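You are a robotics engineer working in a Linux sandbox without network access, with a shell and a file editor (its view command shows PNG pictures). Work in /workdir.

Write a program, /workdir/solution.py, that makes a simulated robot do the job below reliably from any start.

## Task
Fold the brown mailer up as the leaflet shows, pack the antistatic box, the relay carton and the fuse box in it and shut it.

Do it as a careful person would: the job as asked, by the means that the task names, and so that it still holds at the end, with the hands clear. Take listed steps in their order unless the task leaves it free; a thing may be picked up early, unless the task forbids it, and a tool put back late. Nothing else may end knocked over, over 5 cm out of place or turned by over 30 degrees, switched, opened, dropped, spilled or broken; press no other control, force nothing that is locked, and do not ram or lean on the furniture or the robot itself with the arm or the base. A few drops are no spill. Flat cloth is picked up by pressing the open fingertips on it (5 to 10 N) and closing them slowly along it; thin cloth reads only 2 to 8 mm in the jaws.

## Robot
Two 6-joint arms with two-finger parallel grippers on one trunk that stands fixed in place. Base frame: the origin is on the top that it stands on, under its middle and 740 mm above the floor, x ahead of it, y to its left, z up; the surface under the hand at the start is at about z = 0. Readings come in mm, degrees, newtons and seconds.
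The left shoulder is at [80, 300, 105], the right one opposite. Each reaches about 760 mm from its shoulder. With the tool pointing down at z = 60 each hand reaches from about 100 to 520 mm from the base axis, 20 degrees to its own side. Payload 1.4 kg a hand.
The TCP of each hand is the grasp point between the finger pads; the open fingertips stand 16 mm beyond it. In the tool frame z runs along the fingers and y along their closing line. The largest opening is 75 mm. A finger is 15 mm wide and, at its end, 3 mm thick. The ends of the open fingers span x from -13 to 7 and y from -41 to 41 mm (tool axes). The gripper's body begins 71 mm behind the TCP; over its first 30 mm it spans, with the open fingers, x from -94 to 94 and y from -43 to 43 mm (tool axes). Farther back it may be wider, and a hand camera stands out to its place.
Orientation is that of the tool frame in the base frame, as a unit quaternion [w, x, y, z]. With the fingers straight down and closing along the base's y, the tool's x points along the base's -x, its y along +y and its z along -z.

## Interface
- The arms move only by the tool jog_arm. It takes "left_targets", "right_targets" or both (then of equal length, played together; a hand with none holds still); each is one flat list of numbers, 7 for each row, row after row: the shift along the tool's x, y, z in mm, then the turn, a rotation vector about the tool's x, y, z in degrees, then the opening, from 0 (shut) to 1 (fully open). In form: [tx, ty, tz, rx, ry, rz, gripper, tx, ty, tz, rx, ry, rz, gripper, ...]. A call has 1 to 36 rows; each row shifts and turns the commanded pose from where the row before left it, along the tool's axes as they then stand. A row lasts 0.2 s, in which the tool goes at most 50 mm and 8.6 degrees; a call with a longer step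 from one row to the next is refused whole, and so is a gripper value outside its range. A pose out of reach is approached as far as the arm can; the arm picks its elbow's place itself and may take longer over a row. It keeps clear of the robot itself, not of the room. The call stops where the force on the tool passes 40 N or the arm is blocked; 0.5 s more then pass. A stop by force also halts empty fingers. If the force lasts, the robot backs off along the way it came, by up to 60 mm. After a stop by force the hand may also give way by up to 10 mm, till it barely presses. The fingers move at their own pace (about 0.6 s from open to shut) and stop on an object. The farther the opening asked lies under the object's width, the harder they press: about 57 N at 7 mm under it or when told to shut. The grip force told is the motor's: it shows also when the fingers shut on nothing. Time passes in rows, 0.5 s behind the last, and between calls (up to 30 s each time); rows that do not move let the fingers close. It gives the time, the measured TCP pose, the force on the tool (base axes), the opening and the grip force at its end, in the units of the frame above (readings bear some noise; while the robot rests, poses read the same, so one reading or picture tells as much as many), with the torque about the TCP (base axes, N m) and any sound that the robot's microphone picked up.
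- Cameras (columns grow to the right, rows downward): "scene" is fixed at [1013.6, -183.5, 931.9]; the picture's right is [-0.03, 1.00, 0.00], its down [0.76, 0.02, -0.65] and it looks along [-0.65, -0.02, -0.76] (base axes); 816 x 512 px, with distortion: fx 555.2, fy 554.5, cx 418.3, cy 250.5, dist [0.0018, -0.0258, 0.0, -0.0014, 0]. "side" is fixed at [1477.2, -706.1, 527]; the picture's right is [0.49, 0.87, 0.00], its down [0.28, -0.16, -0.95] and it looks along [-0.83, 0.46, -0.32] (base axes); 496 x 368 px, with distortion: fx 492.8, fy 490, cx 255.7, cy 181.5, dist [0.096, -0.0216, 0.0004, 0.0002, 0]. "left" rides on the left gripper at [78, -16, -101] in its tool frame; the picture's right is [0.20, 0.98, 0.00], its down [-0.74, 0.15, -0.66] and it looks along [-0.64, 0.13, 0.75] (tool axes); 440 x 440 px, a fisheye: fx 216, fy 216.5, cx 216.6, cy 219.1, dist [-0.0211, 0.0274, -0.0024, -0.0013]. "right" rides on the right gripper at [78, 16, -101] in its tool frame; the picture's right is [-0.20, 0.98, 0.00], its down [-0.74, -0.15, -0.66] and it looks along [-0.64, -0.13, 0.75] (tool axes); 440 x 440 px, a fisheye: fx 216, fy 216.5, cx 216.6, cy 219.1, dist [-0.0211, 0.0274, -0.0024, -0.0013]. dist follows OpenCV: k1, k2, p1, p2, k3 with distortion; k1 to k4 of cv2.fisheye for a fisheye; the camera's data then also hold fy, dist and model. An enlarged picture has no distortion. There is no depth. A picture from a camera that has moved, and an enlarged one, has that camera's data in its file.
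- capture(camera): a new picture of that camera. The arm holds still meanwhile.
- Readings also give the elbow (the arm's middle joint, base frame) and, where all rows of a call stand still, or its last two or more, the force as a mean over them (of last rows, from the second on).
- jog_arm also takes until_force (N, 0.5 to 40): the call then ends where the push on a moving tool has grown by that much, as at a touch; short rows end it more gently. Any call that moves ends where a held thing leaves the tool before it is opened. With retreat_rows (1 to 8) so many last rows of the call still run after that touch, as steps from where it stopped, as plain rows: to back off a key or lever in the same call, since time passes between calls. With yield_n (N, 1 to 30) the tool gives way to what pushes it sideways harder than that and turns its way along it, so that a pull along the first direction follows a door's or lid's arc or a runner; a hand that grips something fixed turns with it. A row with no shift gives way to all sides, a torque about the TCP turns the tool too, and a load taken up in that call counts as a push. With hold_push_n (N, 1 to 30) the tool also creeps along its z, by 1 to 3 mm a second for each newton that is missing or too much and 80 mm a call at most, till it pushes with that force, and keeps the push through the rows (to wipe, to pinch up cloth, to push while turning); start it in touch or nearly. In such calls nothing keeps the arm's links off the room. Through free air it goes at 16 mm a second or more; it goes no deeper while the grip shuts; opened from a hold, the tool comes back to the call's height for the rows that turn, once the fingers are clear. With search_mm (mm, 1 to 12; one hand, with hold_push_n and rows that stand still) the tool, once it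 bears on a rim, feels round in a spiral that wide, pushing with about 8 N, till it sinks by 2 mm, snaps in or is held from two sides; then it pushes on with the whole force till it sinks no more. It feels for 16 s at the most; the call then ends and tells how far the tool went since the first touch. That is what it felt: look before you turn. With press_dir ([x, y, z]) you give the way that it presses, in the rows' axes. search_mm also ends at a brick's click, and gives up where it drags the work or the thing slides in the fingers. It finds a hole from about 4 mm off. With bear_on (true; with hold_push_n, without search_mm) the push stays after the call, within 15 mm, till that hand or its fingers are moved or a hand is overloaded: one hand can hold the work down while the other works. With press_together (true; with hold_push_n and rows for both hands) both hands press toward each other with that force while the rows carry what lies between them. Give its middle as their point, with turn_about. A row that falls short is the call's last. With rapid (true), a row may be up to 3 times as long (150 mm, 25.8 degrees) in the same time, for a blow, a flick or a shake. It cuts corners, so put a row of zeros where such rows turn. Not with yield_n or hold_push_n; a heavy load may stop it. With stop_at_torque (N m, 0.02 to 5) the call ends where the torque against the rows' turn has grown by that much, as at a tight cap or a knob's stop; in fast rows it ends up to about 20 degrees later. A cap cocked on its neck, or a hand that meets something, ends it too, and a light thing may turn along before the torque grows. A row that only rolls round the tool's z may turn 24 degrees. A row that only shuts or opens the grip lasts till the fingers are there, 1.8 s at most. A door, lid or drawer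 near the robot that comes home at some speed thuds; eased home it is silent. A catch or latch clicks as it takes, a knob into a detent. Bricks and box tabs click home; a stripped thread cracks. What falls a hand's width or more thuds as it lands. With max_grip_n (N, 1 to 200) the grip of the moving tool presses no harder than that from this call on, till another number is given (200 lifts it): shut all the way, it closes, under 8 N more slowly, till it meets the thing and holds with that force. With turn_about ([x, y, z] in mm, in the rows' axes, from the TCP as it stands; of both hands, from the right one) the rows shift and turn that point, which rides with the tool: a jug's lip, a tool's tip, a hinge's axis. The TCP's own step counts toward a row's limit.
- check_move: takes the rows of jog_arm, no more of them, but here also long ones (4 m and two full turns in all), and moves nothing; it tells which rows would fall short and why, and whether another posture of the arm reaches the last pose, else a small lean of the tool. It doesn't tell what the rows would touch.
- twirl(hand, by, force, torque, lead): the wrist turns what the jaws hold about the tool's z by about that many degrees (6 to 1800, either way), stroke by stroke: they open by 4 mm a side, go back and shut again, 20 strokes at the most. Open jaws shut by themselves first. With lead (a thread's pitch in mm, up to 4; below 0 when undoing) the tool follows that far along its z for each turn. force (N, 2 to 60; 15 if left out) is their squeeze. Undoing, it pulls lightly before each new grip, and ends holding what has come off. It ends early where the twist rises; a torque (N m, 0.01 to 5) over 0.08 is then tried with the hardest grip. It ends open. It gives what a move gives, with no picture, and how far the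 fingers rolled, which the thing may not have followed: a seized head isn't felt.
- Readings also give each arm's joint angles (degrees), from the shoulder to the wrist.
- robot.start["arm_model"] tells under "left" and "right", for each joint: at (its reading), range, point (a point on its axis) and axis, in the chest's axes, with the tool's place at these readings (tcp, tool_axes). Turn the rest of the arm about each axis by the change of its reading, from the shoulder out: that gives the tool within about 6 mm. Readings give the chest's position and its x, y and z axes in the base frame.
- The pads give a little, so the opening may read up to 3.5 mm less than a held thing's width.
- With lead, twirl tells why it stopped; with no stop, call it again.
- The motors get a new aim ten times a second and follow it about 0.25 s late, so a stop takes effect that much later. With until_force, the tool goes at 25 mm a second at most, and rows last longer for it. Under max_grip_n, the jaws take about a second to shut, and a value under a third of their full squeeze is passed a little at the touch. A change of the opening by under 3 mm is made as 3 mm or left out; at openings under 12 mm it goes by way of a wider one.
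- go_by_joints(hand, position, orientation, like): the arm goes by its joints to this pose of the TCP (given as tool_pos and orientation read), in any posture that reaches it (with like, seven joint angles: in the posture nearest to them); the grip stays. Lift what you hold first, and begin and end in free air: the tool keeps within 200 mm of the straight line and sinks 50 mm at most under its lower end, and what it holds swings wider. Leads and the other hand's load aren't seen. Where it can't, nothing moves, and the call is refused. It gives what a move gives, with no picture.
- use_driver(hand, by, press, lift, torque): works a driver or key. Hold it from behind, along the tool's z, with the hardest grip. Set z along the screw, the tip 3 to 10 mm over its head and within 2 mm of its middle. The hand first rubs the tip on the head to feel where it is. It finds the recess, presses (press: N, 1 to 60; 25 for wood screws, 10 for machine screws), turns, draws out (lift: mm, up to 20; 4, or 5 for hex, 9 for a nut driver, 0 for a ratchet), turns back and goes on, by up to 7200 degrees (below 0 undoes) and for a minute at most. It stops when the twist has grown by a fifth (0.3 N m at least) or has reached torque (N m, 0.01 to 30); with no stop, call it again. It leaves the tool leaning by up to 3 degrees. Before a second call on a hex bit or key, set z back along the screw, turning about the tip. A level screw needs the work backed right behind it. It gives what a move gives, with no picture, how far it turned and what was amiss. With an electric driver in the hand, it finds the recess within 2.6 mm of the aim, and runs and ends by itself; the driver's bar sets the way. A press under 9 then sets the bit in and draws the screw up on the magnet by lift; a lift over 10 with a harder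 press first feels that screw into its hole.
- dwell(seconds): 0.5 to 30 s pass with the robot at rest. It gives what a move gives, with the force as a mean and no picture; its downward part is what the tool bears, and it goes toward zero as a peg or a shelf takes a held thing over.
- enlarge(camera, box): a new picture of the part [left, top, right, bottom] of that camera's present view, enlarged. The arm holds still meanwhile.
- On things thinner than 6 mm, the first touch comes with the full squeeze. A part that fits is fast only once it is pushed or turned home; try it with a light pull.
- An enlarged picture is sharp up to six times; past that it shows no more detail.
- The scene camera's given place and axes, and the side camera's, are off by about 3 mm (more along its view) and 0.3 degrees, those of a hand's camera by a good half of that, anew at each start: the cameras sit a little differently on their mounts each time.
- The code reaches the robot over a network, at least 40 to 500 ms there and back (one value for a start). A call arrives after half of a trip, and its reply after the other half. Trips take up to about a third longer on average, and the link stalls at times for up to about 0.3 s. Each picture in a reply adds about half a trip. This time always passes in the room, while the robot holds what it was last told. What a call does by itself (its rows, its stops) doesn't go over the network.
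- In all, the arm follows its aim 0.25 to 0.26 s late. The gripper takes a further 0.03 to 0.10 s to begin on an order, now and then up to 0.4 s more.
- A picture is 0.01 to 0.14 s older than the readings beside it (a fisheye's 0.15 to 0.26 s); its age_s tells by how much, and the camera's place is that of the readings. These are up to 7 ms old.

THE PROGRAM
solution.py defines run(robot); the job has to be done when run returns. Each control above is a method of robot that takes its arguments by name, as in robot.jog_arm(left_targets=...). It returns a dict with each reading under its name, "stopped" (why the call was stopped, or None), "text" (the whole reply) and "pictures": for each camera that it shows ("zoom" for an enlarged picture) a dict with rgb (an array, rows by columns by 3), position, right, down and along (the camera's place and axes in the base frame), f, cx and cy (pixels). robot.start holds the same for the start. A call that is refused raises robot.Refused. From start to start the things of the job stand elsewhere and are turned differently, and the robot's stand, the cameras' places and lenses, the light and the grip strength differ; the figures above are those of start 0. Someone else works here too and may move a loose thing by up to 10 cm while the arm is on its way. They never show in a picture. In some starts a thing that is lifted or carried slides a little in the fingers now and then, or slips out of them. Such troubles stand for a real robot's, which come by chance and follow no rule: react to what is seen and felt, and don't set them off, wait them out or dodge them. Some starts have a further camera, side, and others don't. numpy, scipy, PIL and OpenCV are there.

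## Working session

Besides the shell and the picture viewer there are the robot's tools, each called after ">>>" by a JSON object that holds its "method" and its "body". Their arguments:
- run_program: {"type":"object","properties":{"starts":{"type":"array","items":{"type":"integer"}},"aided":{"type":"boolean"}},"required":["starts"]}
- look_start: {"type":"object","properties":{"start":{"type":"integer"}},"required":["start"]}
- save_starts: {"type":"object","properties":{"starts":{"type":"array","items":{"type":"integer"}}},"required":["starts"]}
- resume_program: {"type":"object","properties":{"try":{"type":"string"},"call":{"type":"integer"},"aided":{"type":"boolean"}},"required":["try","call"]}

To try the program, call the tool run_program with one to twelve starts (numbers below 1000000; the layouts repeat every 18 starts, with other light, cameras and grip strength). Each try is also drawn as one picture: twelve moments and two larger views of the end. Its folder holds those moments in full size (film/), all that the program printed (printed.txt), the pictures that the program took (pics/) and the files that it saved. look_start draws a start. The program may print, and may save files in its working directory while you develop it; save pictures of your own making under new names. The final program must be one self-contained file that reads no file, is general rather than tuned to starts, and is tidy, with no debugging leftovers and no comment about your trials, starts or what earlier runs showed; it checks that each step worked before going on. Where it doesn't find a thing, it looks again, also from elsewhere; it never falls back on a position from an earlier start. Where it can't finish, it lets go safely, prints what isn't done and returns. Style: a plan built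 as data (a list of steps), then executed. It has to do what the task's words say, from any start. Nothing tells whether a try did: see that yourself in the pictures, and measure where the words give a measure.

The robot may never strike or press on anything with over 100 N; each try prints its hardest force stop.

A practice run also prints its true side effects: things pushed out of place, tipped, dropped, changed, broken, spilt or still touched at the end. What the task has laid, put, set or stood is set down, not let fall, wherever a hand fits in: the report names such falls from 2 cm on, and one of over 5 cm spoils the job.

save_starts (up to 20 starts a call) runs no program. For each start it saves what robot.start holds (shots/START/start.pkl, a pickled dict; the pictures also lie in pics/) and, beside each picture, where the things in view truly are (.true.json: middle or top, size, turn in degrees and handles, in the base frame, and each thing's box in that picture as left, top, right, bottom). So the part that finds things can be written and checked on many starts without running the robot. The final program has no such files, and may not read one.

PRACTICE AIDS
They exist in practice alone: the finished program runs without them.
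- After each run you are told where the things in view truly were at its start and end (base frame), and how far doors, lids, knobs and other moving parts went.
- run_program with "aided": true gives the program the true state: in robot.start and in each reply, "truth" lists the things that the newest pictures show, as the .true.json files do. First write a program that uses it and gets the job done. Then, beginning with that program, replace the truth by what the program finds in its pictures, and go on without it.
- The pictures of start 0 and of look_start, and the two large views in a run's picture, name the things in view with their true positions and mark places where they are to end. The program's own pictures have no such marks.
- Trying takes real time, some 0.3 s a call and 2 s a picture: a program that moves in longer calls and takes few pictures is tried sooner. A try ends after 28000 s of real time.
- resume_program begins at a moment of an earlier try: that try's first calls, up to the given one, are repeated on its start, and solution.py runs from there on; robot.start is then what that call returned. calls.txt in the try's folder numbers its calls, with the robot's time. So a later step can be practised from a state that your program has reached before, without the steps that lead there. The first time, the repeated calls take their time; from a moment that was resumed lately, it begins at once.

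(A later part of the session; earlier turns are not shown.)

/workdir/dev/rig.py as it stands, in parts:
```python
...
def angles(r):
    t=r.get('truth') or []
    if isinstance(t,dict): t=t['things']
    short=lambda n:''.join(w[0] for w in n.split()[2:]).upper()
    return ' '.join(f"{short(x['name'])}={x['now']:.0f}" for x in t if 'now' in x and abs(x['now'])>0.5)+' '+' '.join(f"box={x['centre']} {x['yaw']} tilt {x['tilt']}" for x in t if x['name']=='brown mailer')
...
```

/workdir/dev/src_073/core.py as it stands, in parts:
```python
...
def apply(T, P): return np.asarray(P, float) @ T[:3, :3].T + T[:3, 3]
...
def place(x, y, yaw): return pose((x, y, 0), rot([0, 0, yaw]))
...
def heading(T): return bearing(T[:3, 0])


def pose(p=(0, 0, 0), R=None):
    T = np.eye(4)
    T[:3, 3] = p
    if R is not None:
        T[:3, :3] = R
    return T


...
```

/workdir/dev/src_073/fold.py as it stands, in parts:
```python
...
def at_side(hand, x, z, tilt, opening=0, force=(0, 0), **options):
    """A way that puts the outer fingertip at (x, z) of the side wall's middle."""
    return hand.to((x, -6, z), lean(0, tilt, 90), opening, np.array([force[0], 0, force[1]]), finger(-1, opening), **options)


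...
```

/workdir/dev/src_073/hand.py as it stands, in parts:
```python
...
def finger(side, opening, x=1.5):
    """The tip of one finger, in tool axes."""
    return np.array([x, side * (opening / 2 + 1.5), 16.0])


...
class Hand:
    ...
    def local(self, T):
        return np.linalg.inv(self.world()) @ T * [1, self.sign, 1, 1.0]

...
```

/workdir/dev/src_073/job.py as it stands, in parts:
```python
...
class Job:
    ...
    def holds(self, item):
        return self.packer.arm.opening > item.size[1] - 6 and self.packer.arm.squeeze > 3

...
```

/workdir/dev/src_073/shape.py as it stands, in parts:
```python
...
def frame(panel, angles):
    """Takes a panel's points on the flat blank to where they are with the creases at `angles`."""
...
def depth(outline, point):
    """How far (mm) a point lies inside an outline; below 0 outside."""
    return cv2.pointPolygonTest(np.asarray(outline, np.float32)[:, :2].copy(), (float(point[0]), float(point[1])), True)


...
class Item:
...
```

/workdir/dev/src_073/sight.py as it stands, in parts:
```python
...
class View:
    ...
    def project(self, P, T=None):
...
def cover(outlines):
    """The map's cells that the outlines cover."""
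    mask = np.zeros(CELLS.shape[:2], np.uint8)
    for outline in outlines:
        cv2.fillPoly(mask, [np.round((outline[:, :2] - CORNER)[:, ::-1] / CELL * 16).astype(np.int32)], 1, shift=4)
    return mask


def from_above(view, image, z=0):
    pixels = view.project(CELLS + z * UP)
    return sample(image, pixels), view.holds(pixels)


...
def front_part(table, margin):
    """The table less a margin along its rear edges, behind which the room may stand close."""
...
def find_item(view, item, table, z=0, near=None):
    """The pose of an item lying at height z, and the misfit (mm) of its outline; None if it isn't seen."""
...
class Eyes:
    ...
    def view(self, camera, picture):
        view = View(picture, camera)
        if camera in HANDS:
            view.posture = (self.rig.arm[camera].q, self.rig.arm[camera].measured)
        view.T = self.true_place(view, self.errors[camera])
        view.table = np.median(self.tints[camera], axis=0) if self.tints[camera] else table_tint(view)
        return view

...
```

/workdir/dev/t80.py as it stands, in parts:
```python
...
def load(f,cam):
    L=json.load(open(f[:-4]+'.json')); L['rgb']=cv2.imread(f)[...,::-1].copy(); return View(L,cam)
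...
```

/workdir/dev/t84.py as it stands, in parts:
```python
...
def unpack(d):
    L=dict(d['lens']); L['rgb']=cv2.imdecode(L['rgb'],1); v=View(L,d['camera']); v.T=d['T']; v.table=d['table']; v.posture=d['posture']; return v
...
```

```bash
cd /workdir && cat src/sight.py
```

```text
from shape import *


# ---------------------------------------------------------------- seeing

class View:
    """A picture, and the place T of the camera that took it."""

    def __init__(self, picture, camera):
        self.lens, self.camera = picture, camera
        self.given = self.T = pose(picture["position"], np.c_[picture["right"], picture["down"], picture["along"]])
        self.log = np.log(cv2.GaussianBlur(picture["rgb"].astype(np.float32), (0, 0), 0.7) + 4)
        self.tint = self.log[..., [0, 2]] - self.log[..., [1]]
        self.size = np.array(self.log.shape[1::-1])

    def project(self, P, T=None):
        T, lens = self.T if T is None else T, self.lens
        x, y, z = np.moveaxis((np.asarray(P, float) - T[:3, 3]) @ T[:3, :3], -1, 0)
        if lens.get("model") == "fisheye":
            r, k = np.hypot(x, y) + 1e-9, lens["dist"]
            a = np.arctan2(r, z)
            u, v = np.array([x, y]) / r * a * (1 + k[0] * a ** 2 + k[1] * a ** 4 + k[2] * a ** 6 + k[3] * a ** 8)
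        else:
            u, v = np.clip(np.array([x, y]) / np.maximum(z, 1e-3), -1.8, 1.8)
            if lens.get("model") == "radial":
                k, r = lens["dist"], np.minimum(u * u + v * v, 2.5)
                g = 1 + k[0] * r + k[1] * r ** 2 + k[4] * r ** 3
                u, v = u * g + 2 * k[2] * u * v + k[3] * (r + 2 * u * u), v * g + k[2] * (r + 2 * v * v) + 2 * k[3] * u * v
        return np.stack([lens["f"] * u + lens["cx"], lens.get("fy", lens["f"]) * v + lens["cy"]], -1)

    def holds(self, pixels, margin=0):
        circle = self.lens.get("model") != "fisheye" or np.linalg.norm(pixels - (self.lens["cx"], self.lens["cy"]), axis=-1) < 232 - margin
        return ((pixels >= margin) & (pixels <= self.size - 1 - margin)).all(-1) & circle

    def scale(self, P):
        """Pixels per millimetre at P."""
        return self.lens["f"] / np.linalg.norm(P - self.T[:3, 3], axis=-1)


def sample(image, pixels):
    pixels = np.asarray(pixels, np.float32)
    grid = pixels if pixels.ndim == 3 else pixels[None]
    values = cv2.remap(image, grid[..., 0].copy(), grid[..., 1].copy(), cv2.INTER_LINEAR, borderMode=cv2.BORDER_REPLICATE)
    return values if pixels.ndim == 3 else values[0]


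CELL = 4.0                                   # mm per cell of the map of the table top
CORNER = np.array([-400.0, -900.0])
CELLS = lifted(np.mgrid[0:325, 0:450].reshape(2, -1).T * CELL + CORNER).reshape(325, 450, 3)


def cover(outlines):
    """The map's cells that the outlines cover."""
    mask = np.zeros(CELLS.shape[:2], np.uint8)
    for outline in outlines:
        cv2.fillPoly(mask, [np.round((outline[:, :2] - CORNER)[:, ::-1] / CELL * 16).astype(np.int32)], 1, shift=4)
    return mask


def from_above(view, image, z=0):
    pixels = view.project(CELLS + z * UP)
    return sample(image, pixels), view.holds(pixels)


def table_tint(view, M=None):
    """The table's tint in this picture: of two common tints that lie the card's tint apart (on the blank M, if given)."""
    tint, seen = from_above(view, cv2.blur(view.tint, (3, 3)))
    table = card = np.hypot(CELLS[..., 0] - 250, CELLS[..., 1]) < 550
    if M is not None:
        card = cover([apply(M, lifted(BLANK))]) > 0
        table = ~card & (cv2.dilate(card.astype(np.uint8), np.ones((41, 41))) > 0)
    bins = np.arange(-0.7, 0.5, 0.01)
    table, card = (cv2.GaussianBlur(np.histogram2d(*(tint[seen & where] - d).T, (bins, bins))[0], (0, 0), 1.5)
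                   for where, d in ((table, 0), (card, CARD_TINT)))
    return bins[list(np.unravel_index(np.argmax(table * card), table.shape))] + 0.005


def card_and_table(view):
    """Masks of what looks like card and of what looks like table."""
    tint = cv2.blur(view.tint, (3, 3)) - view.table
    to_card, to_table = np.linalg.norm(tint - CARD_TINT, axis=-1), np.linalg.norm(tint, axis=-1)
    return (to_card < np.minimum(to_table, 0.09)), (to_table < np.minimum(to_card, 0.07))


def find_table(views, M):
    """The corners of the least rectangle round what the views show of the table on which the blank M lies."""
    mask = 0
    for view in views:
        table, seen = from_above(view, card_and_table(view)[1].astype(np.float32))
        table = cv2.morphologyEx(((table > 0.5) & seen).astype(np.uint8), cv2.MORPH_OPEN, np.ones((7, 7)))
        if view.camera in HANDS:             # trusted only close by
            table = cv2.erode(table, np.ones((5, 5))) * (np.linalg.norm((CELLS - view.T[:3, 3])[..., :2], axis=-1) < 300)
        mask = mask | table
    _, labels, stats, _ = cv2.connectedComponentsWithStats(mask)
    large, blank = np.isin(labels, 1 + np.flatnonzero(stats[1:, cv2.CC_STAT_AREA] > 500)), cover([apply(M, lifted(BLANK))])
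    _, labels = cv2.connectedComponents(cv2.dilate(large | blank, np.ones((41, 41))))
    cells = CELLS[large & (labels == labels[blank > 0].max())][:, :2].astype(np.float32)
    return cv2.boxPoints(cv2.minAreaRect(cells)) if len(cells) else None


def front_part(table, margin):
    """The table less a margin along its rear edges, behind which the room may stand close."""
    corners = np.array(table, float)
    for i in range(4):
        out = unit((table[i] + table[i - 1]) / 2 - table.mean(0))
        corners[[i, i - 1]] -= margin * out * (out[0] < -0.3)
    return corners


def find_blank(views):
    """The pose of the flat blank whose outline best parts card from table, and the share of it that is seen."""
    votes = 0
    for view in views:
        card, table = card_and_table(view)
        vote, seen = from_above(view, card.astype(np.float32) - table)
        votes = votes + vote * seen
    votes, best = np.clip(votes, -1, 1).astype(np.float32), (0, None)
    for yaw in range(0, 360, 3):
        outline = apply(place(0, 0, yaw), lifted(BLANK))[:, 1::-1] / CELL + 95
        inside = cv2.fillPoly(np.zeros((191, 191), np.float32), [np.round(outline * 16).astype(np.int32)], 1, shift=4)
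        scores = cv2.filter2D(votes, -1, 2 * inside - cv2.dilate(inside, np.ones((13, 13))), borderType=cv2.BORDER_CONSTANT)
        cell = np.unravel_index(np.argmax(scores), scores.shape)
        if scores[cell] / inside.sum() > best[0]:
            best = (scores[cell] / inside.sum(), place(*CELLS[cell][:2], yaw))
    return best[1], best[0]


def find_item(view, item, table, z=0, near=None):
    """The pose of an item lying at height z, and the misfit (mm) of its outline; None if it isn't seen."""
    tint = view.tint - view.table
    share = tint @ item.tint / (item.tint @ item.tint)
    stray = np.abs(tint @ [-item.tint[1], item.tint[0]]) / (item.tint @ item.tint)
    mask = ((share > 0.5) & (stray < 0.15 + 0.2 * share)).astype(np.uint8)
    above, seen = from_above(view, mask.astype(np.float32), z + item.size[2])
    allowed = seen * cover([table])
    if near is not None:
        allowed *= np.linalg.norm(CELLS[..., :2] - near[:2], axis=-1) < 160
    radius, ring = np.hypot(*item.size[:2]) / 2, np.zeros((61, 61), np.float32)
    cv2.circle(ring, (30, 30), int(radius / CELL) + 12, -1, -1)
    cv2.circle(ring, (30, 30), int(radius / CELL) + 2, 1, -1)
    scores = cv2.filter2D(above * seen, -1, ring) * cv2.erode(allowed, np.ones((7, 7)))
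    cell = np.unravel_index(np.argmax(scores), scores.shape)
    if scores[cell] * CELL ** 2 < 0.08 * item.size[0] * item.size[1]:
        return None
    centre, reach = CELLS[cell] + z * UP, radius + 25
    around = view.project([centre + (reach * cos(a), reach * sin(a), h) for a in range(0, 360, 30) for h in (0, 18)])
    mask = mask * cv2.fillPoly(np.zeros_like(mask), [cv2.convexHull(np.round(around).astype(np.int32))], 1)
    _, labels, stats, _ = cv2.connectedComponentsWithStats(mask)
    areas = stats[1:, cv2.CC_STAT_AREA]
    pixels = np.argwhere(np.isin(labels, 1 + np.flatnonzero(areas > 0.1 * areas.max())))[:, ::-1]
    ways = np.array([(cos(a), sin(a)) for a in range(0, 360, 10)])
    extent, scale = (pixels @ ways.T).max(0) + 0.3, view.scale(centre)
    posed = lambda x: pose(z * UP) @ place(*x)
    misfit = lambda x: ((view.project(apply(posed(x), item.corners)) @ ways.T).max(0) - extent) / scale
    fit = min((least_squares(misfit, [*centre[:2], yaw], max_nfev=20) for yaw in (0, 45, 90, 135)), key=lambda f: f.cost)
    return posed(fit.x), np.sqrt(np.mean(fit.fun ** 2))


RIM, RIM_NORMALS = along(BLANK, 6)


def match_blank(view, T, reach):
    """Points of the flat blank's rim, as camera T (mailer frame) sees it, with the nearest step from card to table."""
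    faces_camera = ((T[:2, 3] - RIM) * RIM_NORMALS).sum(1) > 0
    points = lifted(RIM, np.where(faces_camera, 0, 3))
    pixels = view.project(points, T)
    side = view.project(points + lifted(RIM_NORMALS[:, ::-1] * (-1, 1)), T) - pixels
    side /= np.linalg.norm(side, axis=1, keepdims=True) + 1e-9
    out = side[:, ::-1] * (1, -1)
    out *= np.sign(((view.project(points + lifted(RIM_NORMALS), T) - pixels) * out).sum(1, keepdims=True))
    steps = np.arange(-reach - 4, reach + 4.1, 0.5)
    lines = pixels[:, None] + steps[:, None] * out[:, None]
    log = np.mean([sample(view.log, lines + k * side[:, None]) for k in (-2, 0, 2)], axis=0)
    tint = log[..., [0, 2]] - log[..., [1]] - view.table
    card = tint @ CARD_TINT / (CARD_TINT @ CARD_TINT)
    slope = lambda a: gaussian_filter1d(a, 2, axis=1, order=1) * 2
    strength = (np.clip(slope(log[..., 1]), -0.05, 0.2) - 0.6 * slope(card))[:, 8:-8]
    strength *= (card[:, 2:-14] > 0.55) & (np.linalg.norm(tint[:, 16:], axis=-1) < 0.09)
    best, each = np.clip(strength.argmax(1), 1, strength.shape[1] - 2), np.arange(len(points))
    before, peak, after = (strength[each, best + k] for k in (-1, 0, 1))
    shift = steps[8 + best] + 0.25 * np.clip((before - after) / (before - 2 * peak + after - 1e-9), -2, 2)
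    good = (peak > 0.06) & (peak >= np.maximum(before, after)) & view.holds(pixels, 6)
    return points[good], (pixels + shift[:, None] * out)[good], out[good]


def nudge(x):
    return pose(x[:3], rot(x[3:]))


def sight_blank(view, M, doubt):
    """The camera's pose in the frame of the flat blank and its covariance, from a guess `doubt` degrees off."""
    card, table = card_and_table(view)
    votes, guess = card.astype(np.float32) - table, inv(M) @ view.T
    inner, outer = lifted(RIM - 7 * RIM_NORMALS), lifted(RIM + 7 * RIM_NORMALS)

    def agreement(T):
        a, b = view.project(inner, T), view.project(outer, T)
        return np.sum(np.maximum(sample(votes, a), 0) * np.maximum(-sample(votes, b), 0) * view.holds(a))

    turns = np.linspace(-doubt, doubt, 13)
    guess = max((guess @ pose(R=rot([a, b, c])) for a in turns for b in turns for c in turns[2:-2:2]), key=agreement)
    x, prior = np.zeros(6), np.array([15, 15, 15, 4, 4, 4])
    for reach in (12, 9, 6, 4, 3, 3):
        points, pixels, out = match_blank(view, guess @ nudge(x), reach)
        if len(points) < 50:
            return None
        misfit = lambda x: np.r_[((view.project(points, guess @ nudge(x)) - pixels) * out).sum(1), x / prior]
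        fit = least_squares(misfit, x, loss="cauchy", f_scale=max(0.6, reach / 5), max_nfev=12)
        x = fit.x
    if np.sum(np.abs(fit.fun[:-6]) < 1) < 50:
        return None
    return guess @ nudge(x), 9 * np.linalg.inv(fit.jac.T @ fit.jac)


class Eyes:
    """The cameras, and what has been learnt of their true places and of the arms' true joint angles."""

    def __init__(self, rig):
        self.rig, self.pictures = rig, rig.robot.start["pictures"]
        self.fixed = [c for c in ("scene", "side") if c in self.pictures]
        self.errors = {c: np.zeros(12 if c in HANDS else 6) for c in (*HANDS, *self.fixed)}
        self.tints, self.sightings, self.blanks = {c: [] for c in self.errors}, [], []

    def true_place(self, view, error):
        if view.camera in HANDS:
            arm, (q, tool) = self.rig.arm[view.camera], view.posture
            return arm.fk(q + error[6:]) @ inv(arm.fk(q)) @ view.given @ nudge(error[:6])
        p = self.pictures[view.camera]
        given = pose(p["position"], np.c_[p["right"], p["down"], p["along"]])
        return given @ nudge(error) @ inv(given) @ view.given

    def view(self, camera, picture):
        view = View(picture, camera)
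        if camera in HANDS:
            view.posture = (self.rig.arm[camera].q, self.rig.arm[camera].measured)
        view.T = self.true_place(view, self.errors[camera])
        view.table = np.median(self.tints[camera], axis=0) if self.tints[camera] else table_tint(view)
        return view

    def capture(self, camera):
        return self.view(camera, self.rig.robot.capture(camera=camera)["pictures"][camera])

    def enlarge(self, camera, points):
        """An enlarged view of a fixed camera that takes in the given points; None if it doesn't see them."""
        whole = self.view(camera, self.pictures[camera])
        pixels = whole.project(points)
        low, high = np.maximum(pixels.min(0) - 6, 0), np.minimum(pixels.max(0) + 6, whole.size)
        if (high - low).min() < 24:
            return None
        reply = self.rig.robot.enlarge(camera=camera, box=[int(v) for v in (*low, *high)])
        return self.view(camera, reply["pictures"]["zoom"])

    def calibrate(self, views, M):
        """Fit cameras, joint offsets and the blank's pose to these views of it and to the earlier ones."""
        self.blanks.append([*M[:2, 3], heading(M)])
        for view in views:
            view.table = table_tint(view, M)
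            sighting = sight_blank(view, M, 2 if view.camera in self.fixed else 8)
            if sighting:
                self.tints[view.camera].append(view.table)
                slack = np.diag([0.7, 0.7, 0.7, 0.2, 0.2, 0.2]) * (view.camera in HANDS)
                weights = np.linalg.cholesky(np.linalg.inv(sighting[1] + slack ** 2)).T
                self.sightings.append((view, len(self.blanks) - 1, sighting[0], weights))
        spread = np.concatenate([[1.5] * 3 + [0.2] * 3 + [0.8, 0.8, 0.8, 2.5, 2.5, 3] if c in HANDS else [3, 3, 8, 0.3, 0.3, 0.3]
                                 for c in self.errors])
        cuts = np.cumsum([len(e) for e in self.errors.values()])

        def misfit(x):
            *errors, blanks = np.split(x, cuts)
            errors, rows = dict(zip(self.errors, errors)), [x[:len(spread)] / spread]
            for view, blank, T, weights in self.sightings:
                D = inv(place(*blanks[3 * blank:3 * blank + 3]) @ T) @ self.true_place(view, errors[view.camera])
                rows.append(weights @ np.r_[D[:3, 3], rotvec(D[:3, :3])])
            return np.concatenate(rows)

        fit = least_squares(misfit, np.concatenate([*self.errors.values(), *self.blanks]), loss="soft_l1", f_scale=2, max_nfev=25)
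        *errors, blanks = np.split(fit.x, cuts)
        self.errors, self.blanks = dict(zip(self.errors, errors)), list(blanks.reshape(-1, 3))
        self.misfit = fit.fun[len(spread):].reshape(-1, 6)
        for h in HANDS:
            self.rig.arm[h].correct(self.errors[h][6:])
        for view in views:
            view.T = self.true_place(view, self.errors[view.camera])
            view.table = np.median(self.tints[view.camera] or [view.table], axis=0)
        return place(*self.blanks[-1])
```

```bash
cd /workdir && export OMP_NUM_THREADS=1 OPENBLAS_NUM_THREADS=1 && cat > dev/t86.py <<'E'
import sys; sys.path.insert(0,'/workdir/dev')
from tap import *
for d in sys.argv[1:]:
    j=pickle.load(open(f'/workdir/runs/{d}/step13.pkl','rb'))
    hand=j.far; arm=hand.arm
    print(d,hand.name,'grip',arm.grip,'q',arm.q,'offset',arm.offset,'trim',arm.trim,{k:round(v) for k,v in j.angles.items() if k[-1]==hand.side})
    aims=j.rig.aims({hand.name:[at_side(hand,235,95,70,32,straight=False),at_side(hand,190,62,72,32)]},140,36,0)[hand.name]
    for q,b,g in aims:
        T=hand.local(arm.fk(q)); print('  ',apply(T,finger(-1,g)),apply(T,finger(1,g)),round(g))
    A=dict(j.rig.robot.A); print(' end',apply(frame('inner'+hand.side,A),(248*hand.sign,0,0)),{k:round(v) for k,v in A.items() if k[-1]==hand.side})
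E
python3 dev/t86.py 073_start97 073_start79 073_start96
```

```text
073_start97 right grip 75 q [-1.3 24.  73.1 84.6 47.  -4. ] offset [ 0.6 -1.   1.1 -2.7 -2.   4.2] trim [ 0.2 -0.6  0.  -0.4  0.2  0.5] {'outer-': 35, 'top-': 1, 'inner-': 16, 'front ear-': 80, 'back ear-': 89, 'wing-': 6}
   [203.2 -22.2 165.5] [225.9 -22.3 138.8] 32
   [211.7 -18.8 147.9] [232.  -19.  119.4] 32
   [219.9 -14.8 130.3] [237.5 -14.9 100.1] 32
   [227.7 -10.5 112.7] [242.5 -10.5  81. ] 32
   [235.  -6.  95.] [247.   -6.   62.1] 32
   [220.  -6.  84.] [231.6  -6.   51. ] 32
   [205.  -6.  73.] [216.2  -6.   39.8] 32
   [190.  -6.  62.] [200.8  -6.   28.7] 32
 end [-211.7    0.    93.7] {'front ear-': 79, 'outer-': 34, 'top-': 1, 'inner-': 15, 'back ear-': 89, 'wing-': 6}
073_start79 right grip 75 q [-0.6 24.6 72.4 85.8 47.1 -4.5] offset [ 0.3 -1.1  1.2 -2.7 -2.3  3.9] trim [ 0.   0.1 -0.1 -0.1 -0.2  0. ] {'outer-': 36, 'top-': 1, 'inner-': 16, 'front ear-': 83, 'back ear-': 89, 'wing-': 7}
   [203.2 -22.1 166. ] [225.9 -22.3 139.4] 32
   [211.7 -18.8 148.3] [232.1 -19.  119.8] 32
   [219.9 -14.8 130.6] [237.6 -14.9 100.4] 32
   [227.7 -10.5 112.8] [242.5 -10.5  81.1] 32
   [235.  -6.  95.] [247.   -6.   62.1] 32
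   [220.  -6.  84.] [231.6  -6.   51. ] 32
   [205.  -6.  73.] [216.2  -6.   39.8] 32
   [190.  -6.  62.] [200.8  -6.   28.7] 32
 end [-210.1    0.    95.6] {'front ear-': 82, 'outer-': 36, 'top-': 1, 'inner-': 15, 'back ear-': 88, 'wing-': 6}
073_start96 right grip 75 q [ 1.  27.2 67.4 81.7 45.6 -3.6] offset [-0.6  0.2  0.6  3.4 -0.5  2.5] trim [-0.5  0.3 -0.4  0.7  0.1 -0.3] {'outer-': 37, 'top-': 1, 'inner-': 17, 'front ear-': 86, 'back ear-': 88, 'wing-': 5}
   [203.  -23.1 165.7] [225.7 -23.2 139. ] 32
   [211.6 -19.5 148.1] [231.8 -19.7 119.5] 32
   [219.8 -15.4 130.5] [237.4 -15.5 100.2] 32
   [227.6 -10.8 112.8] [242.4 -10.8  81.1] 32
   [235.  -6.  95.] [247.   -6.   62.1] 32
   [220.  -6.  84.] [231.6  -6.   51. ] 32
   [205.  -6.  73.] [216.2  -6.   39.8] 32
   [190.  -6.  62.] [200.8  -6.   28.7] 32
 end [-206.4    0.    99.2] {'front ear-': 86, 'inner-': 15, 'outer-': 38, 'top-': 1, 'back ear-': 86, 'wing-': 5}
```

View /workdir/runs/073_start97/film/09_644s.png

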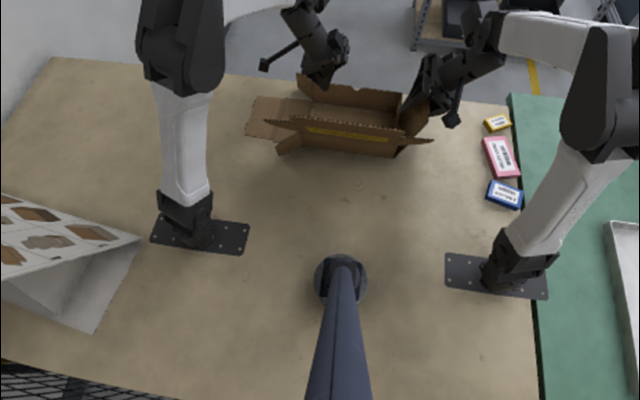

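View /workdir/runs/073_start94/film.png

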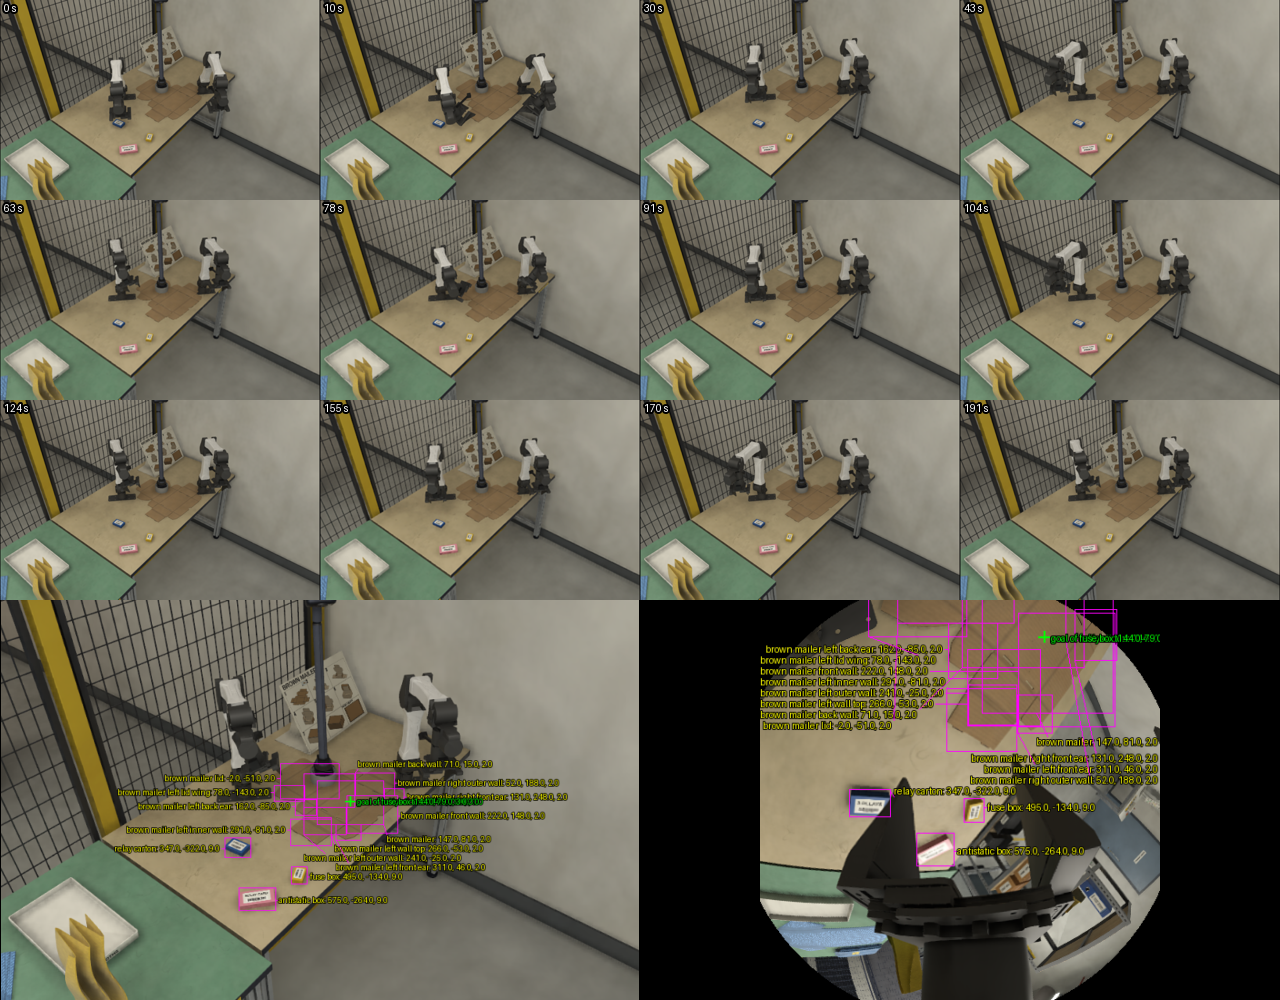

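```bash
cd /workdir && export OMP_NUM_THREADS=1 OPENBLAS_NUM_THREADS=1 && cat dev/t84.py; ls runs/073_start94 runs/073_start94/pics | head -70; cat src/shape.py
```

```text
import sys; sys.path.insert(0,'/workdir/dev')
from tap import *
def unpack(d):
    L=dict(d['lens']); L['rgb']=cv2.imdecode(L['rgb'],1); v=View(L,d['camera']); v.T=d['T']; v.table=d['table']; v.posture=d['posture']; return v
if __name__=='__main__':
    ims=[]
    for d in sys.argv[1:]:
        for f in sorted(glob.glob(f'/workdir/runs/{d}/look*.pkl')):
            e=pickle.load(open(f,'rb'))
            if e['kind']=='spot' and not e['found']:
                v=unpack(e['views'][0]); it=Item(e['item'],*ITEMS[e['item']]); b=e['P'][e['item']]; U=e['D']@pose((0,0,b[2]-9),None)@place(b[0],b[1],b[3])
                r=find_item(v,it,front_part(e['table'],150),3 if b[2]>11 else 0,e['T'][:3,3])
                px=v.project(apply(U,it.corners)); im=v.lens['rgb'][...,::-1].copy()
                for p in px: cv2.circle(im,tuple(np.round(p).astype(int)),2,(0,255,0),-1)
                print(f[-22:],e['item'],r and r[1],v.table*100)
                cv2.putText(im,f[-13:],(5,15),0,0.5,(255,255,255)); ims.append(im)
    ims=ims[:9]
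    while len(ims)%3: ims.append(0*ims[0])
    cv2.imwrite('/workdir/out/m1.png',np.vstack([np.hstack(ims[i:i+3]) for i in range(0,len(ims),3)]))
runs/073_start94:
calls.txt
film
film.png
look01.pkl
look02.pkl
look03.pkl
out.txt
pics
printed.txt
solution.py

runs/073_start94/pics:
000_left.json
000_left.png
000_right.json
000_right.png
000_scene.json
000_scene.png
000_side.json
000_side.png
001_scene.json
001_scene.png
003_left.json
003_left.png
004_right.json
004_right.png
006_scene.json
006_scene.png
008_left.json
008_left.png
009_right.json
009_right.png
010_scene.json
010_scene.png
012_left.json
012_left.png
013_right.json
013_right.png
015_scene.json
015_scene.png
016_zoom.json
016_zoom.png
017_zoom.json
017_zoom.png
020_left.json
020_left.png
021_right.json
021_right.png
022_scene.json
022_scene.png
025_right.json
025_right.png
026_scene.json
026_scene.png
027_side.json
027_side.png
029_right.json
029_right.png
030_scene.json
030_scene.png
031_side.json
031_side.png
033_right.json
033_right.png
034_scene.json
034_scene.png
035_side.json
035_side.png
037_right.json
from core import *


# ---------------------------------------------------------------- the mailer
# Its frame: X along the base, +Y toward the lid. A panel is (parent, point on its hinge, way out, outline).

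def arc(x, y, radius, first, last, count):
    return [(x + radius * cos(a), y + radius * sin(a)) for a in np.linspace(first, last, count)]


def disc(x, y, radius):
    return np.array(arc(x, y, radius, 0, 330, 12))


def mirrored(points, flip):
    points = np.array(points, float)
    return np.vstack([points, points[::-1] * flip])


PANELS = {
    "base": (None, None, None, mirrored([(108.3, -66.6), (108.3, 66.6)], (-1, 1))),
    "front": ("base", (0, -66.6), (0, -1), mirrored([*arc(0, -134, 11, 60, 0, 2), (105, -134), (105, -66.6)], (-1, 1))),
    "back": ("base", (0, 66.6), (0, 1), mirrored([(105, 66.6), (105, 134.6)], (-1, 1))),
    "lid": ("back", (0, 134.6), (0, 1), mirrored([(97, 134.6), (97, 263.5)], (-1, 1))),
    "tuck": ("lid", (0, 263.5), (0, 1), mirrored([(92.8, 263.5), *arc(70.8, 303.5, 22, 0, 90, 4)], (-1, 1))),
}
for s, k in ((1, "+"), (-1, "-")):
    for name, parent, hinge, outline in (
            ("outer", "base", 108.3, mirrored([(108.3, 68), (176.3, 68)], (1, -1))),
            ("top", "outer" + k, 176.3, mirrored([(176.3, 63.6), (183, 63.6)], (1, -1))),
            ("inner", "top" + k, 183, mirrored([(183, 63.6), (248, 60)], (1, -1))),
            ("front ear", "front", 105, [(105, -69.5), (105, -132.5), (142, -130), (166, -117), (166, -70)]),
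            ("back ear", "back", 105, [(105, 69.5), (105, 132.5), (142, 130), (166, 117), (166, 70)]),
            ("wing", "lid", 97, [(97, 135), (112, 140), (124, 148), (140, 165), (155.4, 190), (155.4, 236), (97, 257)])):
        PANELS[name + k] = (parent, (s * hinge, 0), (s, 0), np.array(outline, float) * (s, 1))

BLANK = mirrored([*arc(0, -134, 11, 90, 0, 4), (105, -134), (105, -132.5), (142, -130), (166, -117), (166, -73),
                  (163, -69.5), (176.3, -68), (176.3, -63.6), (248, -60), (248, -46.5), (250, -45), (250, -25),
                  (248, -23), (248, 23), (250, 25), (250, 45), (248, 46.5), (248, 60), (176.3, 63.6), (176.3, 68),
                  (163, 69.5), (166, 73), (166, 117), (142, 130), (105, 132.5), (105, 134.6), (100, 136), (112, 140),
                  (124, 148), (140, 165), (155.4, 190), (155.4, 236), (97, 257), (97, 263.3), (92.8, 263.3),
                  *arc(70.8, 303.5, 22, 0, 90, 5)], (-1, 1))


def frame(panel, angles):
    """Takes a panel's points on the flat blank to where they are with the creases at `angles`."""
    parent, hinge, out, _ = PANELS[panel]
    if parent is None:
        return np.eye(4)
    p, R = np.array([*hinge, 1.5]), rot(np.array([out[1], -out[0], 0]) * angles.get(panel, 0))
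    return frame(parent, angles) @ pose(p - R @ p, R)


def lifted(points, z=0.0):
    return np.c_[points, np.zeros(len(points)) + z]


def depth(outline, point):
    """How far (mm) a point lies inside an outline; below 0 outside."""
    return cv2.pointPolygonTest(np.asarray(outline, np.float32)[:, :2].copy(), (float(point[0]), float(point[1])), True)


def along(outline, step):
    """Points along an anticlockwise outline, with their outward normals."""
    points, normals = [], []
    for a, b in zip(outline, np.roll(outline, -1, 0)):
        length = np.linalg.norm(b - a)
        if length >= 8:
            t, count = (b - a) / length, max(1, int((length - 3) / step))
            points += [a + (1.5 + (i + 0.5) / count * (length - 3)) * t for i in range(count)]
            normals += [(t[1], -t[0])] * count
    return np.array(points), np.array(normals)


class Item:
    def __init__(self, name, size, tint):
        self.name, self.size, self.tint = name, np.array(size, float), np.array(tint)
        self.corners = np.array([(x, y, z) for z in (0, 1) for x, y in ((.5, .5), (-.5, .5), (-.5, -.5), (.5, -.5))]) * size
        self.T = None

    def outline(self, T=None):
        return apply(self.T if T is None else T, self.corners[:4])[:, :2]


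CARD_TINT = np.array([0.092, -0.073])        # tints are (log red/green, log blue/green), less the table's
ITEMS = {"antistatic box": ((105, 54, 18), (0.30, 0.26)),
         "relay carton": ((70, 45, 18), (-0.50, 0.65)),
         "fuse box": ((56, 36, 17), (0.07, -0.72))}
```

```bash
cd /workdir && export OMP_NUM_THREADS=1 OPENBLAS_NUM_THREADS=1 && cat > dev/t87.py <<'E'
import sys; sys.path.insert(0,'/workdir/dev')
from t84 import *
e=pickle.load(open('/workdir/runs/073_start94/look02.pkl','rb'))
print(e['table'])
it=Item('fuse box',*ITEMS['fuse box']); b=e['P']['fuse box']; U=place(b[0],b[1],b[3])
print('depth',depth(e['table'],b))
ims=[]
for d in e['views']:
    v=unpack(d); r=find_item(v,it,front_part(e['table'],150)); r2=find_item(v,it,np.array([(0,-800),(800,-800),(800,800),(0,800)]))
    px=v.project(apply(U,it.corners)); c=px.mean(0).astype(int)
    print(v.camera,c,v.table*100,r and (r[0][:2,3],r[1]),r2 and (r2[0][:2,3],r2[1]))
    im=cv2.copyMakeBorder(v.lens['rgb'][...,::-1],40,40,40,40,cv2.BORDER_CONSTANT)
    if v.holds(c): 
        crop=im[c[1]+10:c[1]+70,c[0]+10:c[0]+70]; 
        tint=v.tint-v.table; share=tint@it.tint/(it.tint@it.tint); stray=np.abs(tint@[-it.tint[1],it.tint[0]])/(it.tint@it.tint)
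        m=((share>0.5)&(stray<0.15+0.2*share)).astype(np.uint8)*255; m=cv2.copyMakeBorder(m,40,40,40,40,cv2.BORDER_CONSTANT)[c[1]+10:c[1]+70,c[0]+10:c[0]+70]
        w=np.s_[max(c[1]-20,0):c[1]+20,max(c[0]-20,0):c[0]+20]; k=np.argsort(-share[w].ravel())[:15]; print('   top tint',tint[w].reshape(-1,2)[k].mean(0)*100,share[w].ravel()[k].mean(), (m>0).sum())
        ims.append(cv2.resize(np.vstack([crop,np.dstack([m]*3)]),None,fx=3,fy=3,interpolation=cv2.INTER_NEAREST))
cv2.imwrite('/workdir/out/m1.png',np.hstack(ims))
E
python3 dev/t87.py
```

```text
[[-640.4  113. ]
 [ 237.1 -782.4]
 [ 761.9 -268.1]
 [-115.6  627.3]]
depth 96.79009566860348
left [ 92 182] [ 11.5 -26.5] (array([ 497. , -133.2]), np.float64(5.2498557219740345)) (array([ 497. , -133.2]), np.float64(5.2498557219740345))
   top tint [  15.8 -103.1] 1.4395264112172563 130
right [210 326] [  9.5 -26.5] None None
   top tint [ 11.4 -56.3] 0.7897702203798362 18
scene [380 351] [  8.5 -25.5] (array([ 503.3, -133.3]), np.float64(6.802277739763699)) (array([ 175., -761.]), np.float64(10.509684537511099))
   top tint [ 11.6 -96.6] 1.3452094618898573 117
left [95 25] [ 11.5 -26.5] (array([ 499.9, -128. ]), np.float64(5.03937750097665)) (array([ 499.9, -128. ]), np.float64(5.03937750097665))
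   top tint [ 14.7 -96.9] 1.3522612778682896 256
right [313 262] [  9.5 -26.5] None (array([ 717.1, -149.8]), np.float64(8.918578035481042))
   top tint [-0.2 -5.8] 0.07892318476278426 0
scene [380 351] [  8.5 -25.5] (array([ 503.4, -133.2]), np.float64(6.8244393656266995)) (array([ 175.1, -761.1]), np.float64(10.498295264162701))
   top tint [ 11.4 -95.9] 1.3351816217097008 115
left [171 209] [ 11.5 -26.5] (array([ 499.9, -135.4]), np.float64(5.30429185501279)) (array([ 499.9, -135.4]), np.float64(5.30429185501279))
   top tint [ 16.2 -98.1] 1.3716621510701104 81
right [100 266] [  9.5 -26.5] (array([ 496.2, -136.8]), np.float64(7.2624691766808125)) (array([ 496.2, -136.8]), np.float64(7.2624691766808125))
   top tint [  16.3 -102.3] 1.4296231186308679 178
scene [380 351] [  8.5 -25.5] (array([ 503.3, -133.3]), np.float64(6.802277739763699)) (array([ 174.7, -760.9]), np.float64(10.717096401842044))
   top tint [ 11.6 -97.4] 1.3561387268917848 117
scene [229 613] [  8.5 -25.5] None None
side [ 20 383] [ 11.5 -27.5] None None
```

View /workdir/out/m1.png

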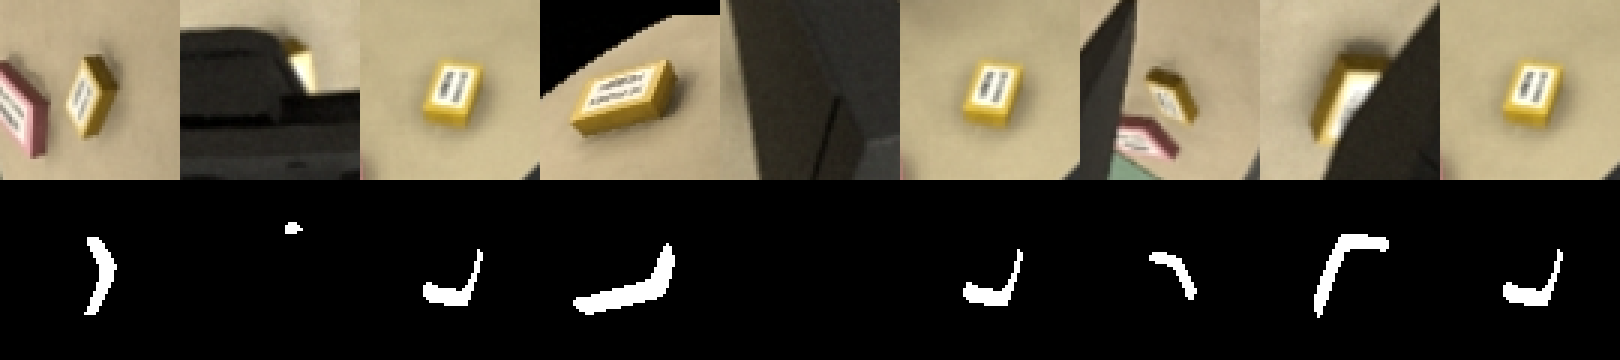

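```bash
cd /workdir && export OMP_NUM_THREADS=1 OPENBLAS_NUM_THREADS=1 && cat > dev/t88.py <<'E'
import sys; sys.path.insert(0,'/workdir/dev')
from t84 import *
def find2(view,item,table,z=0,near=None):
    tint = view.tint - view.table
    share = tint @ item.tint / (item.tint @ item.tint)
    stray = np.abs(tint @ [-item.tint[1], item.tint[0]]) / (item.tint @ item.tint)
    mask = ((share > 0.5) & (stray < 0.15 + 0.2 * share)).astype(np.uint8)
    above, seen = from_above(view, mask.astype(np.float32), z + item.size[2])
    allowed = seen * cover([table])
    if near is not None:
        allowed *= np.linalg.norm(CELLS[..., :2] - near[:2], axis=-1) < 160
    radius, ring = np.hypot(*item.size[:2]) / 2, np.zeros((61, 61), np.float32)
    cv2.circle(ring, (30, 30), int(radius / CELL) + 12, -1, -1)
    cv2.circle(ring, (30, 30), int(radius / CELL) + 2, 1, -1)
    scores = cv2.filter2D(above * seen, -1, ring) * cv2.erode(allowed, np.ones((7, 7)))
    cell = np.unravel_index(np.argmax(scores), scores.shape)
    if scores[cell] * CELL ** 2 < 0.08 * item.size[0] * item.size[1]:
        return None
    centre, reach = CELLS[cell] + z * UP, radius + 25
    around = view.project([centre + (reach * cos(a), reach * sin(a), h) for a in range(0, 360, 30) for h in (0, 18)])
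    window=cv2.fillPoly(np.zeros_like(mask), [cv2.convexHull(np.round(around).astype(np.int32))], 1)
    ways = np.array([(cos(a), sin(a)) for a in range(0, 360, 10)])
    posed = lambda x: pose(z * UP) @ place(*x)
    out=[]
    for least in (0.5,0.35,0.25,0.16):
        m=((share > least) & (stray < 0.15 + 0.2 * share)).astype(np.uint8)*window
        _, labels, stats, _ = cv2.connectedComponentsWithStats(m)
        areas=np.bincount(labels[(mask*window)>0],minlength=len(stats))[1:]
        pixels = np.argwhere(np.isin(labels, 1 + np.flatnonzero(areas > 0.1 * areas.max())))[:, ::-1]
        extent, scale = (pixels @ ways.T).max(0) + 0.3-(0.5-least)*2, view.scale(centre)
        misfit = lambda x: ((view.project(apply(posed(x), item.corners)) @ ways.T).max(0) - extent) / scale
        fit = min((least_squares(misfit, [*centre[:2], yaw], max_nfev=20) for yaw in (0, 45, 90, 135)), key=lambda f: f.cost)
        out.append((posed(fit.x), np.sqrt(np.mean(fit.fun ** 2))))
    return out
rows=[]
for d in sorted(glob.glob('/workdir/runs/'+sys.argv[1])):
    first=True
    for f in sorted(glob.glob(d+'/look*.pkl')):
        if os.path.getsize(f)<100: continue
        e=pickle.load(open(f,'rb'))
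        if e['kind']=='spot': todo=[(e['item'],e['views'][0],e['T'][:3,3])]; tab=e['table']
        elif e['kind']=='calib' and first:
            first=False
            try: tab=pickle.load(open(d+'/step00.pkl','rb')).table
            except Exception: tab=pickle.load(open(d+'/look02.pkl','rb'))['table']
            todo=[(n,v,None) for n in ITEMS for v in e['views'][3:9] if n in e['P']]
        else: continue
        for n,dv,near in todo:
            v=unpack(dv); it=Item(n,*ITEMS[n]); b=e['P'][n]; U=e['D']@place(b[0],b[1],b[3])
            r=find2(v,it,front_part(tab,150),3 if b[2]>11 else 0,near)
            res=[(np.linalg.norm(T[:2,3]-U[:2,3]),abs((heading(T)-heading(U)+90)%180-90),m) for T,m in r] if r else None
            rows.append((f[14:],n,e['kind'],v.camera,b[2]>11,res))
pickle.dump(rows,open(sys.argv[2],'wb'))
E
(python3 dev/t88.py '073_start*' out/r73.pkl & python3 dev/t88.py '072_start*' out/r72.pkl; wait); cat > dev/t89.py <<'E'
import pickle,numpy as np
np.set_printoptions(suppress=True,precision=1,linewidth=200)
R=pickle.load(open('/workdir/out/r73.pkl','rb'))+pickle.load(open('/workdir/out/r72.pkl','rb'))
for kind,sel in (('calib scene',lambda r:r[2]=='calib' and r[3]=='scene'),('calib hand',lambda r:r[2]=='calib' and r[3]!='scene'),('spot table',lambda r:r[2]=='spot' and not r[4]),('spot box',lambda r:r[2]=='spot' and r[4])):
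  for n in ('antistatic box','relay carton','fuse box'):
    rr=[r for r in R if sel(r) and r[1]==n]; A=np.array([r[5] for r in rr if r[5]])
    o=f'{kind:11} {n[:5]} n={len(rr)} seen={len(A)}'
    best=A[np.arange(len(A)),np.argmin(A[:,:,2]+[0,0.5,0.7,1.0],1)]
    for B in [A[:,i] for i in range(4)]+[best]:
        ok=B[:,2]<4.5; o+=f' | ok {ok.sum()} bad {(B[ok,0]>8).sum()} p90 {np.percentile(B[ok,0],90):.1f} y{np.percentile(B[ok,1],90):.1f}'
    print(o)
E
python3 dev/t89.py
```

```text
calib scene antis n=48 seen=46 | ok 35 bad 8 p90 10.9 y1.3 | ok 37 bad 8 p90 10.2 y1.2 | ok 37 bad 9 p90 10.1 y1.5 | ok 37 bad 6 p90 10.0 y1.4 | ok 37 bad 7 p90 10.2 y1.3
calib scene relay n=48 seen=42 | ok 33 bad 6 p90 11.5 y1.3 | ok 34 bad 6 p90 11.2 y1.6 | ok 33 bad 6 p90 11.3 y1.0 | ok 33 bad 6 p90 11.4 y1.1 | ok 34 bad 6 p90 11.1 y1.1
calib scene fuse  n=48 seen=40 | ok 31 bad 7 p90 8.5 y1.5 | ok 33 bad 7 p90 9.1 y1.4 | ok 35 bad 7 p90 8.7 y1.3 | ok 35 bad 7 p90 8.7 y1.9 | ok 35 bad 7 p90 8.5 y1.8
calib hand  antis n=96 seen=59 | ok 23 bad 8 p90 12.9 y14.4 | ok 32 bad 13 p90 13.4 y13.4 | ok 38 bad 11 p90 12.1 y7.1 | ok 38 bad 13 p90 13.1 y5.2 | ok 38 bad 13 p90 13.0 y6.4
calib hand  relay n=96 seen=65 | ok 22 bad 6 p90 11.3 y5.7 | ok 33 bad 9 p90 11.2 y7.2 | ok 48 bad 18 p90 11.9 y29.7 | ok 45 bad 15 p90 11.8 y34.2 | ok 52 bad 21 p90 13.1 y24.5
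calib hand  fuse  n=96 seen=56 | ok 7 bad 1 p90 9.0 y4.7 | ok 13 bad 2 p90 8.9 y5.9 | ok 13 bad 2 p90 10.4 y5.3 | ok 18 bad 3 p90 10.2 y6.4 | ok 18 bad 3 p90 10.1 y6.0
spot table  antis n=46 seen=46 | ok 42 bad 2 p90 6.8 y1.6 | ok 42 bad 2 p90 7.1 y0.7 | ok 43 bad 1 p90 6.8 y0.7 | ok 43 bad 1 p90 6.7 y0.8 | ok 42 bad 2 p90 6.8 y0.7
spot table  relay n=47 seen=47 | ok 34 bad 11 p90 9.0 y3.7 | ok 47 bad 9 p90 8.9 y1.9 | ok 45 bad 10 p90 8.8 y1.1 | ok 45 bad 9 p90 8.6 y1.0 | ok 47 bad 10 p90 9.0 y1.1
spot table  fuse  n=41 seen=41 | ok 25 bad 0 p90 5.7 y4.2 | ok 36 bad 0 p90 6.2 y5.7 | ok 37 bad 1 p90 6.4 y1.2 | ok 39 bad 1 p90 6.2 y1.1 | ok 39 bad 1 p90 6.0 y1.2
spot box    antis n=21 seen=21 | ok 21 bad 4 p90 9.7 y0.8 | ok 21 bad 4 p90 9.8 y0.9 | ok 21 bad 4 p90 9.8 y0.9 | ok 21 bad 4 p90 9.9 y0.9 | ok 21 bad 4 p90 9.7 y0.8
spot box    relay n=29 seen=29 | ok 29 bad 13 p90 12.8 y1.3 | ok 29 bad 13 p90 12.8 y1.7 | ok 29 bad 13 p90 12.9 y1.6 | ok 29 bad 13 p90 12.9 y1.6 | ok 29 bad 13 p90 12.8 y1.3
spot box    fuse  n=26 seen=26 | ok 19 bad 4 p90 9.7 y2.1 | ok 21 bad 7 p90 10.3 y4.2 | ok 17 bad 9 p90 15.0 y5.8 | ok 1 bad 1 p90 16.9 y22.7 | ok 22 bad 7 p90 16.2 y3.1
```

```bash
cd /workdir && for s in 98 99 100 101; do echo == $s; awk '/^#20 /,/^#21 /' runs/073_start$s/out.txt | grep -v "head pan" | cut -c1-200; done; cat runs/073_start98/printed.txt | tail -5
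```

```text
== 98
#20 pack the relay carton c431 t=839
  spot relay right 1 197,-454,9,76,0 (-8.6,2.4,-0.7)
  spot relay right 1 403,-2,12,-90,0 (9.2,-1.0,-0.1)
 look28 0.90 t=891 M=(371,-38,90) moved(0.8,-1.4,0.1) err(0.1,-3.7,-0.4)
#21 pack the fuse box c461 t=891
== 99
#20 pack the relay carton c500 t=995
  spot relay right 1 204,-479,9,-12,0 (0.6,-0.7,-0.3)
  spot relay right 1 204,-479,9,-12,0 (1.0,-0.2,0.7)
  spot relay right 1 379,0,12,95,0 (4.6,-8.2,0.5)
 look31 0.87 t=1052 M=(355,-42,96) moved(0.1,0.3,-0.0) err(-0.9,-2.3,-0.3)
#21 pack the fuse box c534 t=1052
== 100
#20 pack the relay carton c538 t=897
  spot relay False 392,-324,-15
  spot relay False 392,-324,-15
  spot relay right 3 393,-319,9,-15,0 (-2.0,4.5,0.9)
  spot relay right 1 388,83,12,91,0 (-0.2,-1.8,1.0)
 look32 0.88 t=950 M=(365,37,91) moved(-0.0,0.2,-0.1) err(-1.1,-1.8,-0.0)
#21 pack the fuse box c581 t=950
== 101
#20 pack the relay carton c474 t=827
  spot relay right 1 208,-471,9,180,0 (2.5,-4.4,-0.1)
  NOTE c494 right hand out of reach, approached as far as the arm can: row 1 (row 1: the arm can't take that pose from this posture; short by 0.0 mm and 4.0 degrees)
  spot relay right 1 415,2,12,-91,0 (6.8,-4.5,0.0)
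 look28 0.86 t=870 M=(372,-37,89) moved(-0.1,1.9,-0.1) err(-0.8,-1.2,0.4)
   . rim c507 r(95,-36,67) e(2,2,-6) o35.5 g0 F94.7,-53.8,67.0/94.6,-18.3,67.1 N1/17 I-=87 t-=93 W-=0 t+=80 I+=99 (0.8,1.2,-0.4)
   . on item c512 l(45,-37,22) e(-1,-0,1) o0.0 g46 N7/17 I-=87 t-=94 W-=0 t+=80 I+=99 (0.8,1.2,-0.4)
   . shove c513 l(42,-29,23) e(-1,-4,2) o0.0 g45 N6/16 I-=86 t-=94 W-=0 t+=80 I+=99 (0.8,1.2,-0.4)
   . shove c514 l(42,-28,23) e(-1,-3,2) o0.0 g46 N4/16 I-=86 t-=94 W-=0 t+=80 I+=99 (0.8,1.2,-0.4)
   . shove c515 l(42,-28,23) e(-1,-3,2) o0.0 g46 N6/16 I-=86 t-=94 W-=0 t+=80 I+=99 (0.8,1.2,-0.4)
  spot relay right 1 409,1,12,-91,0 (7.8,-2.9,0.7)
 look30 0.88 t=912 M=(373,-37,89) moved(0.3,-1.3,0.1) err(-0.4,-2.5,0.5)
#21 pack the fuse box c529 t=912
```

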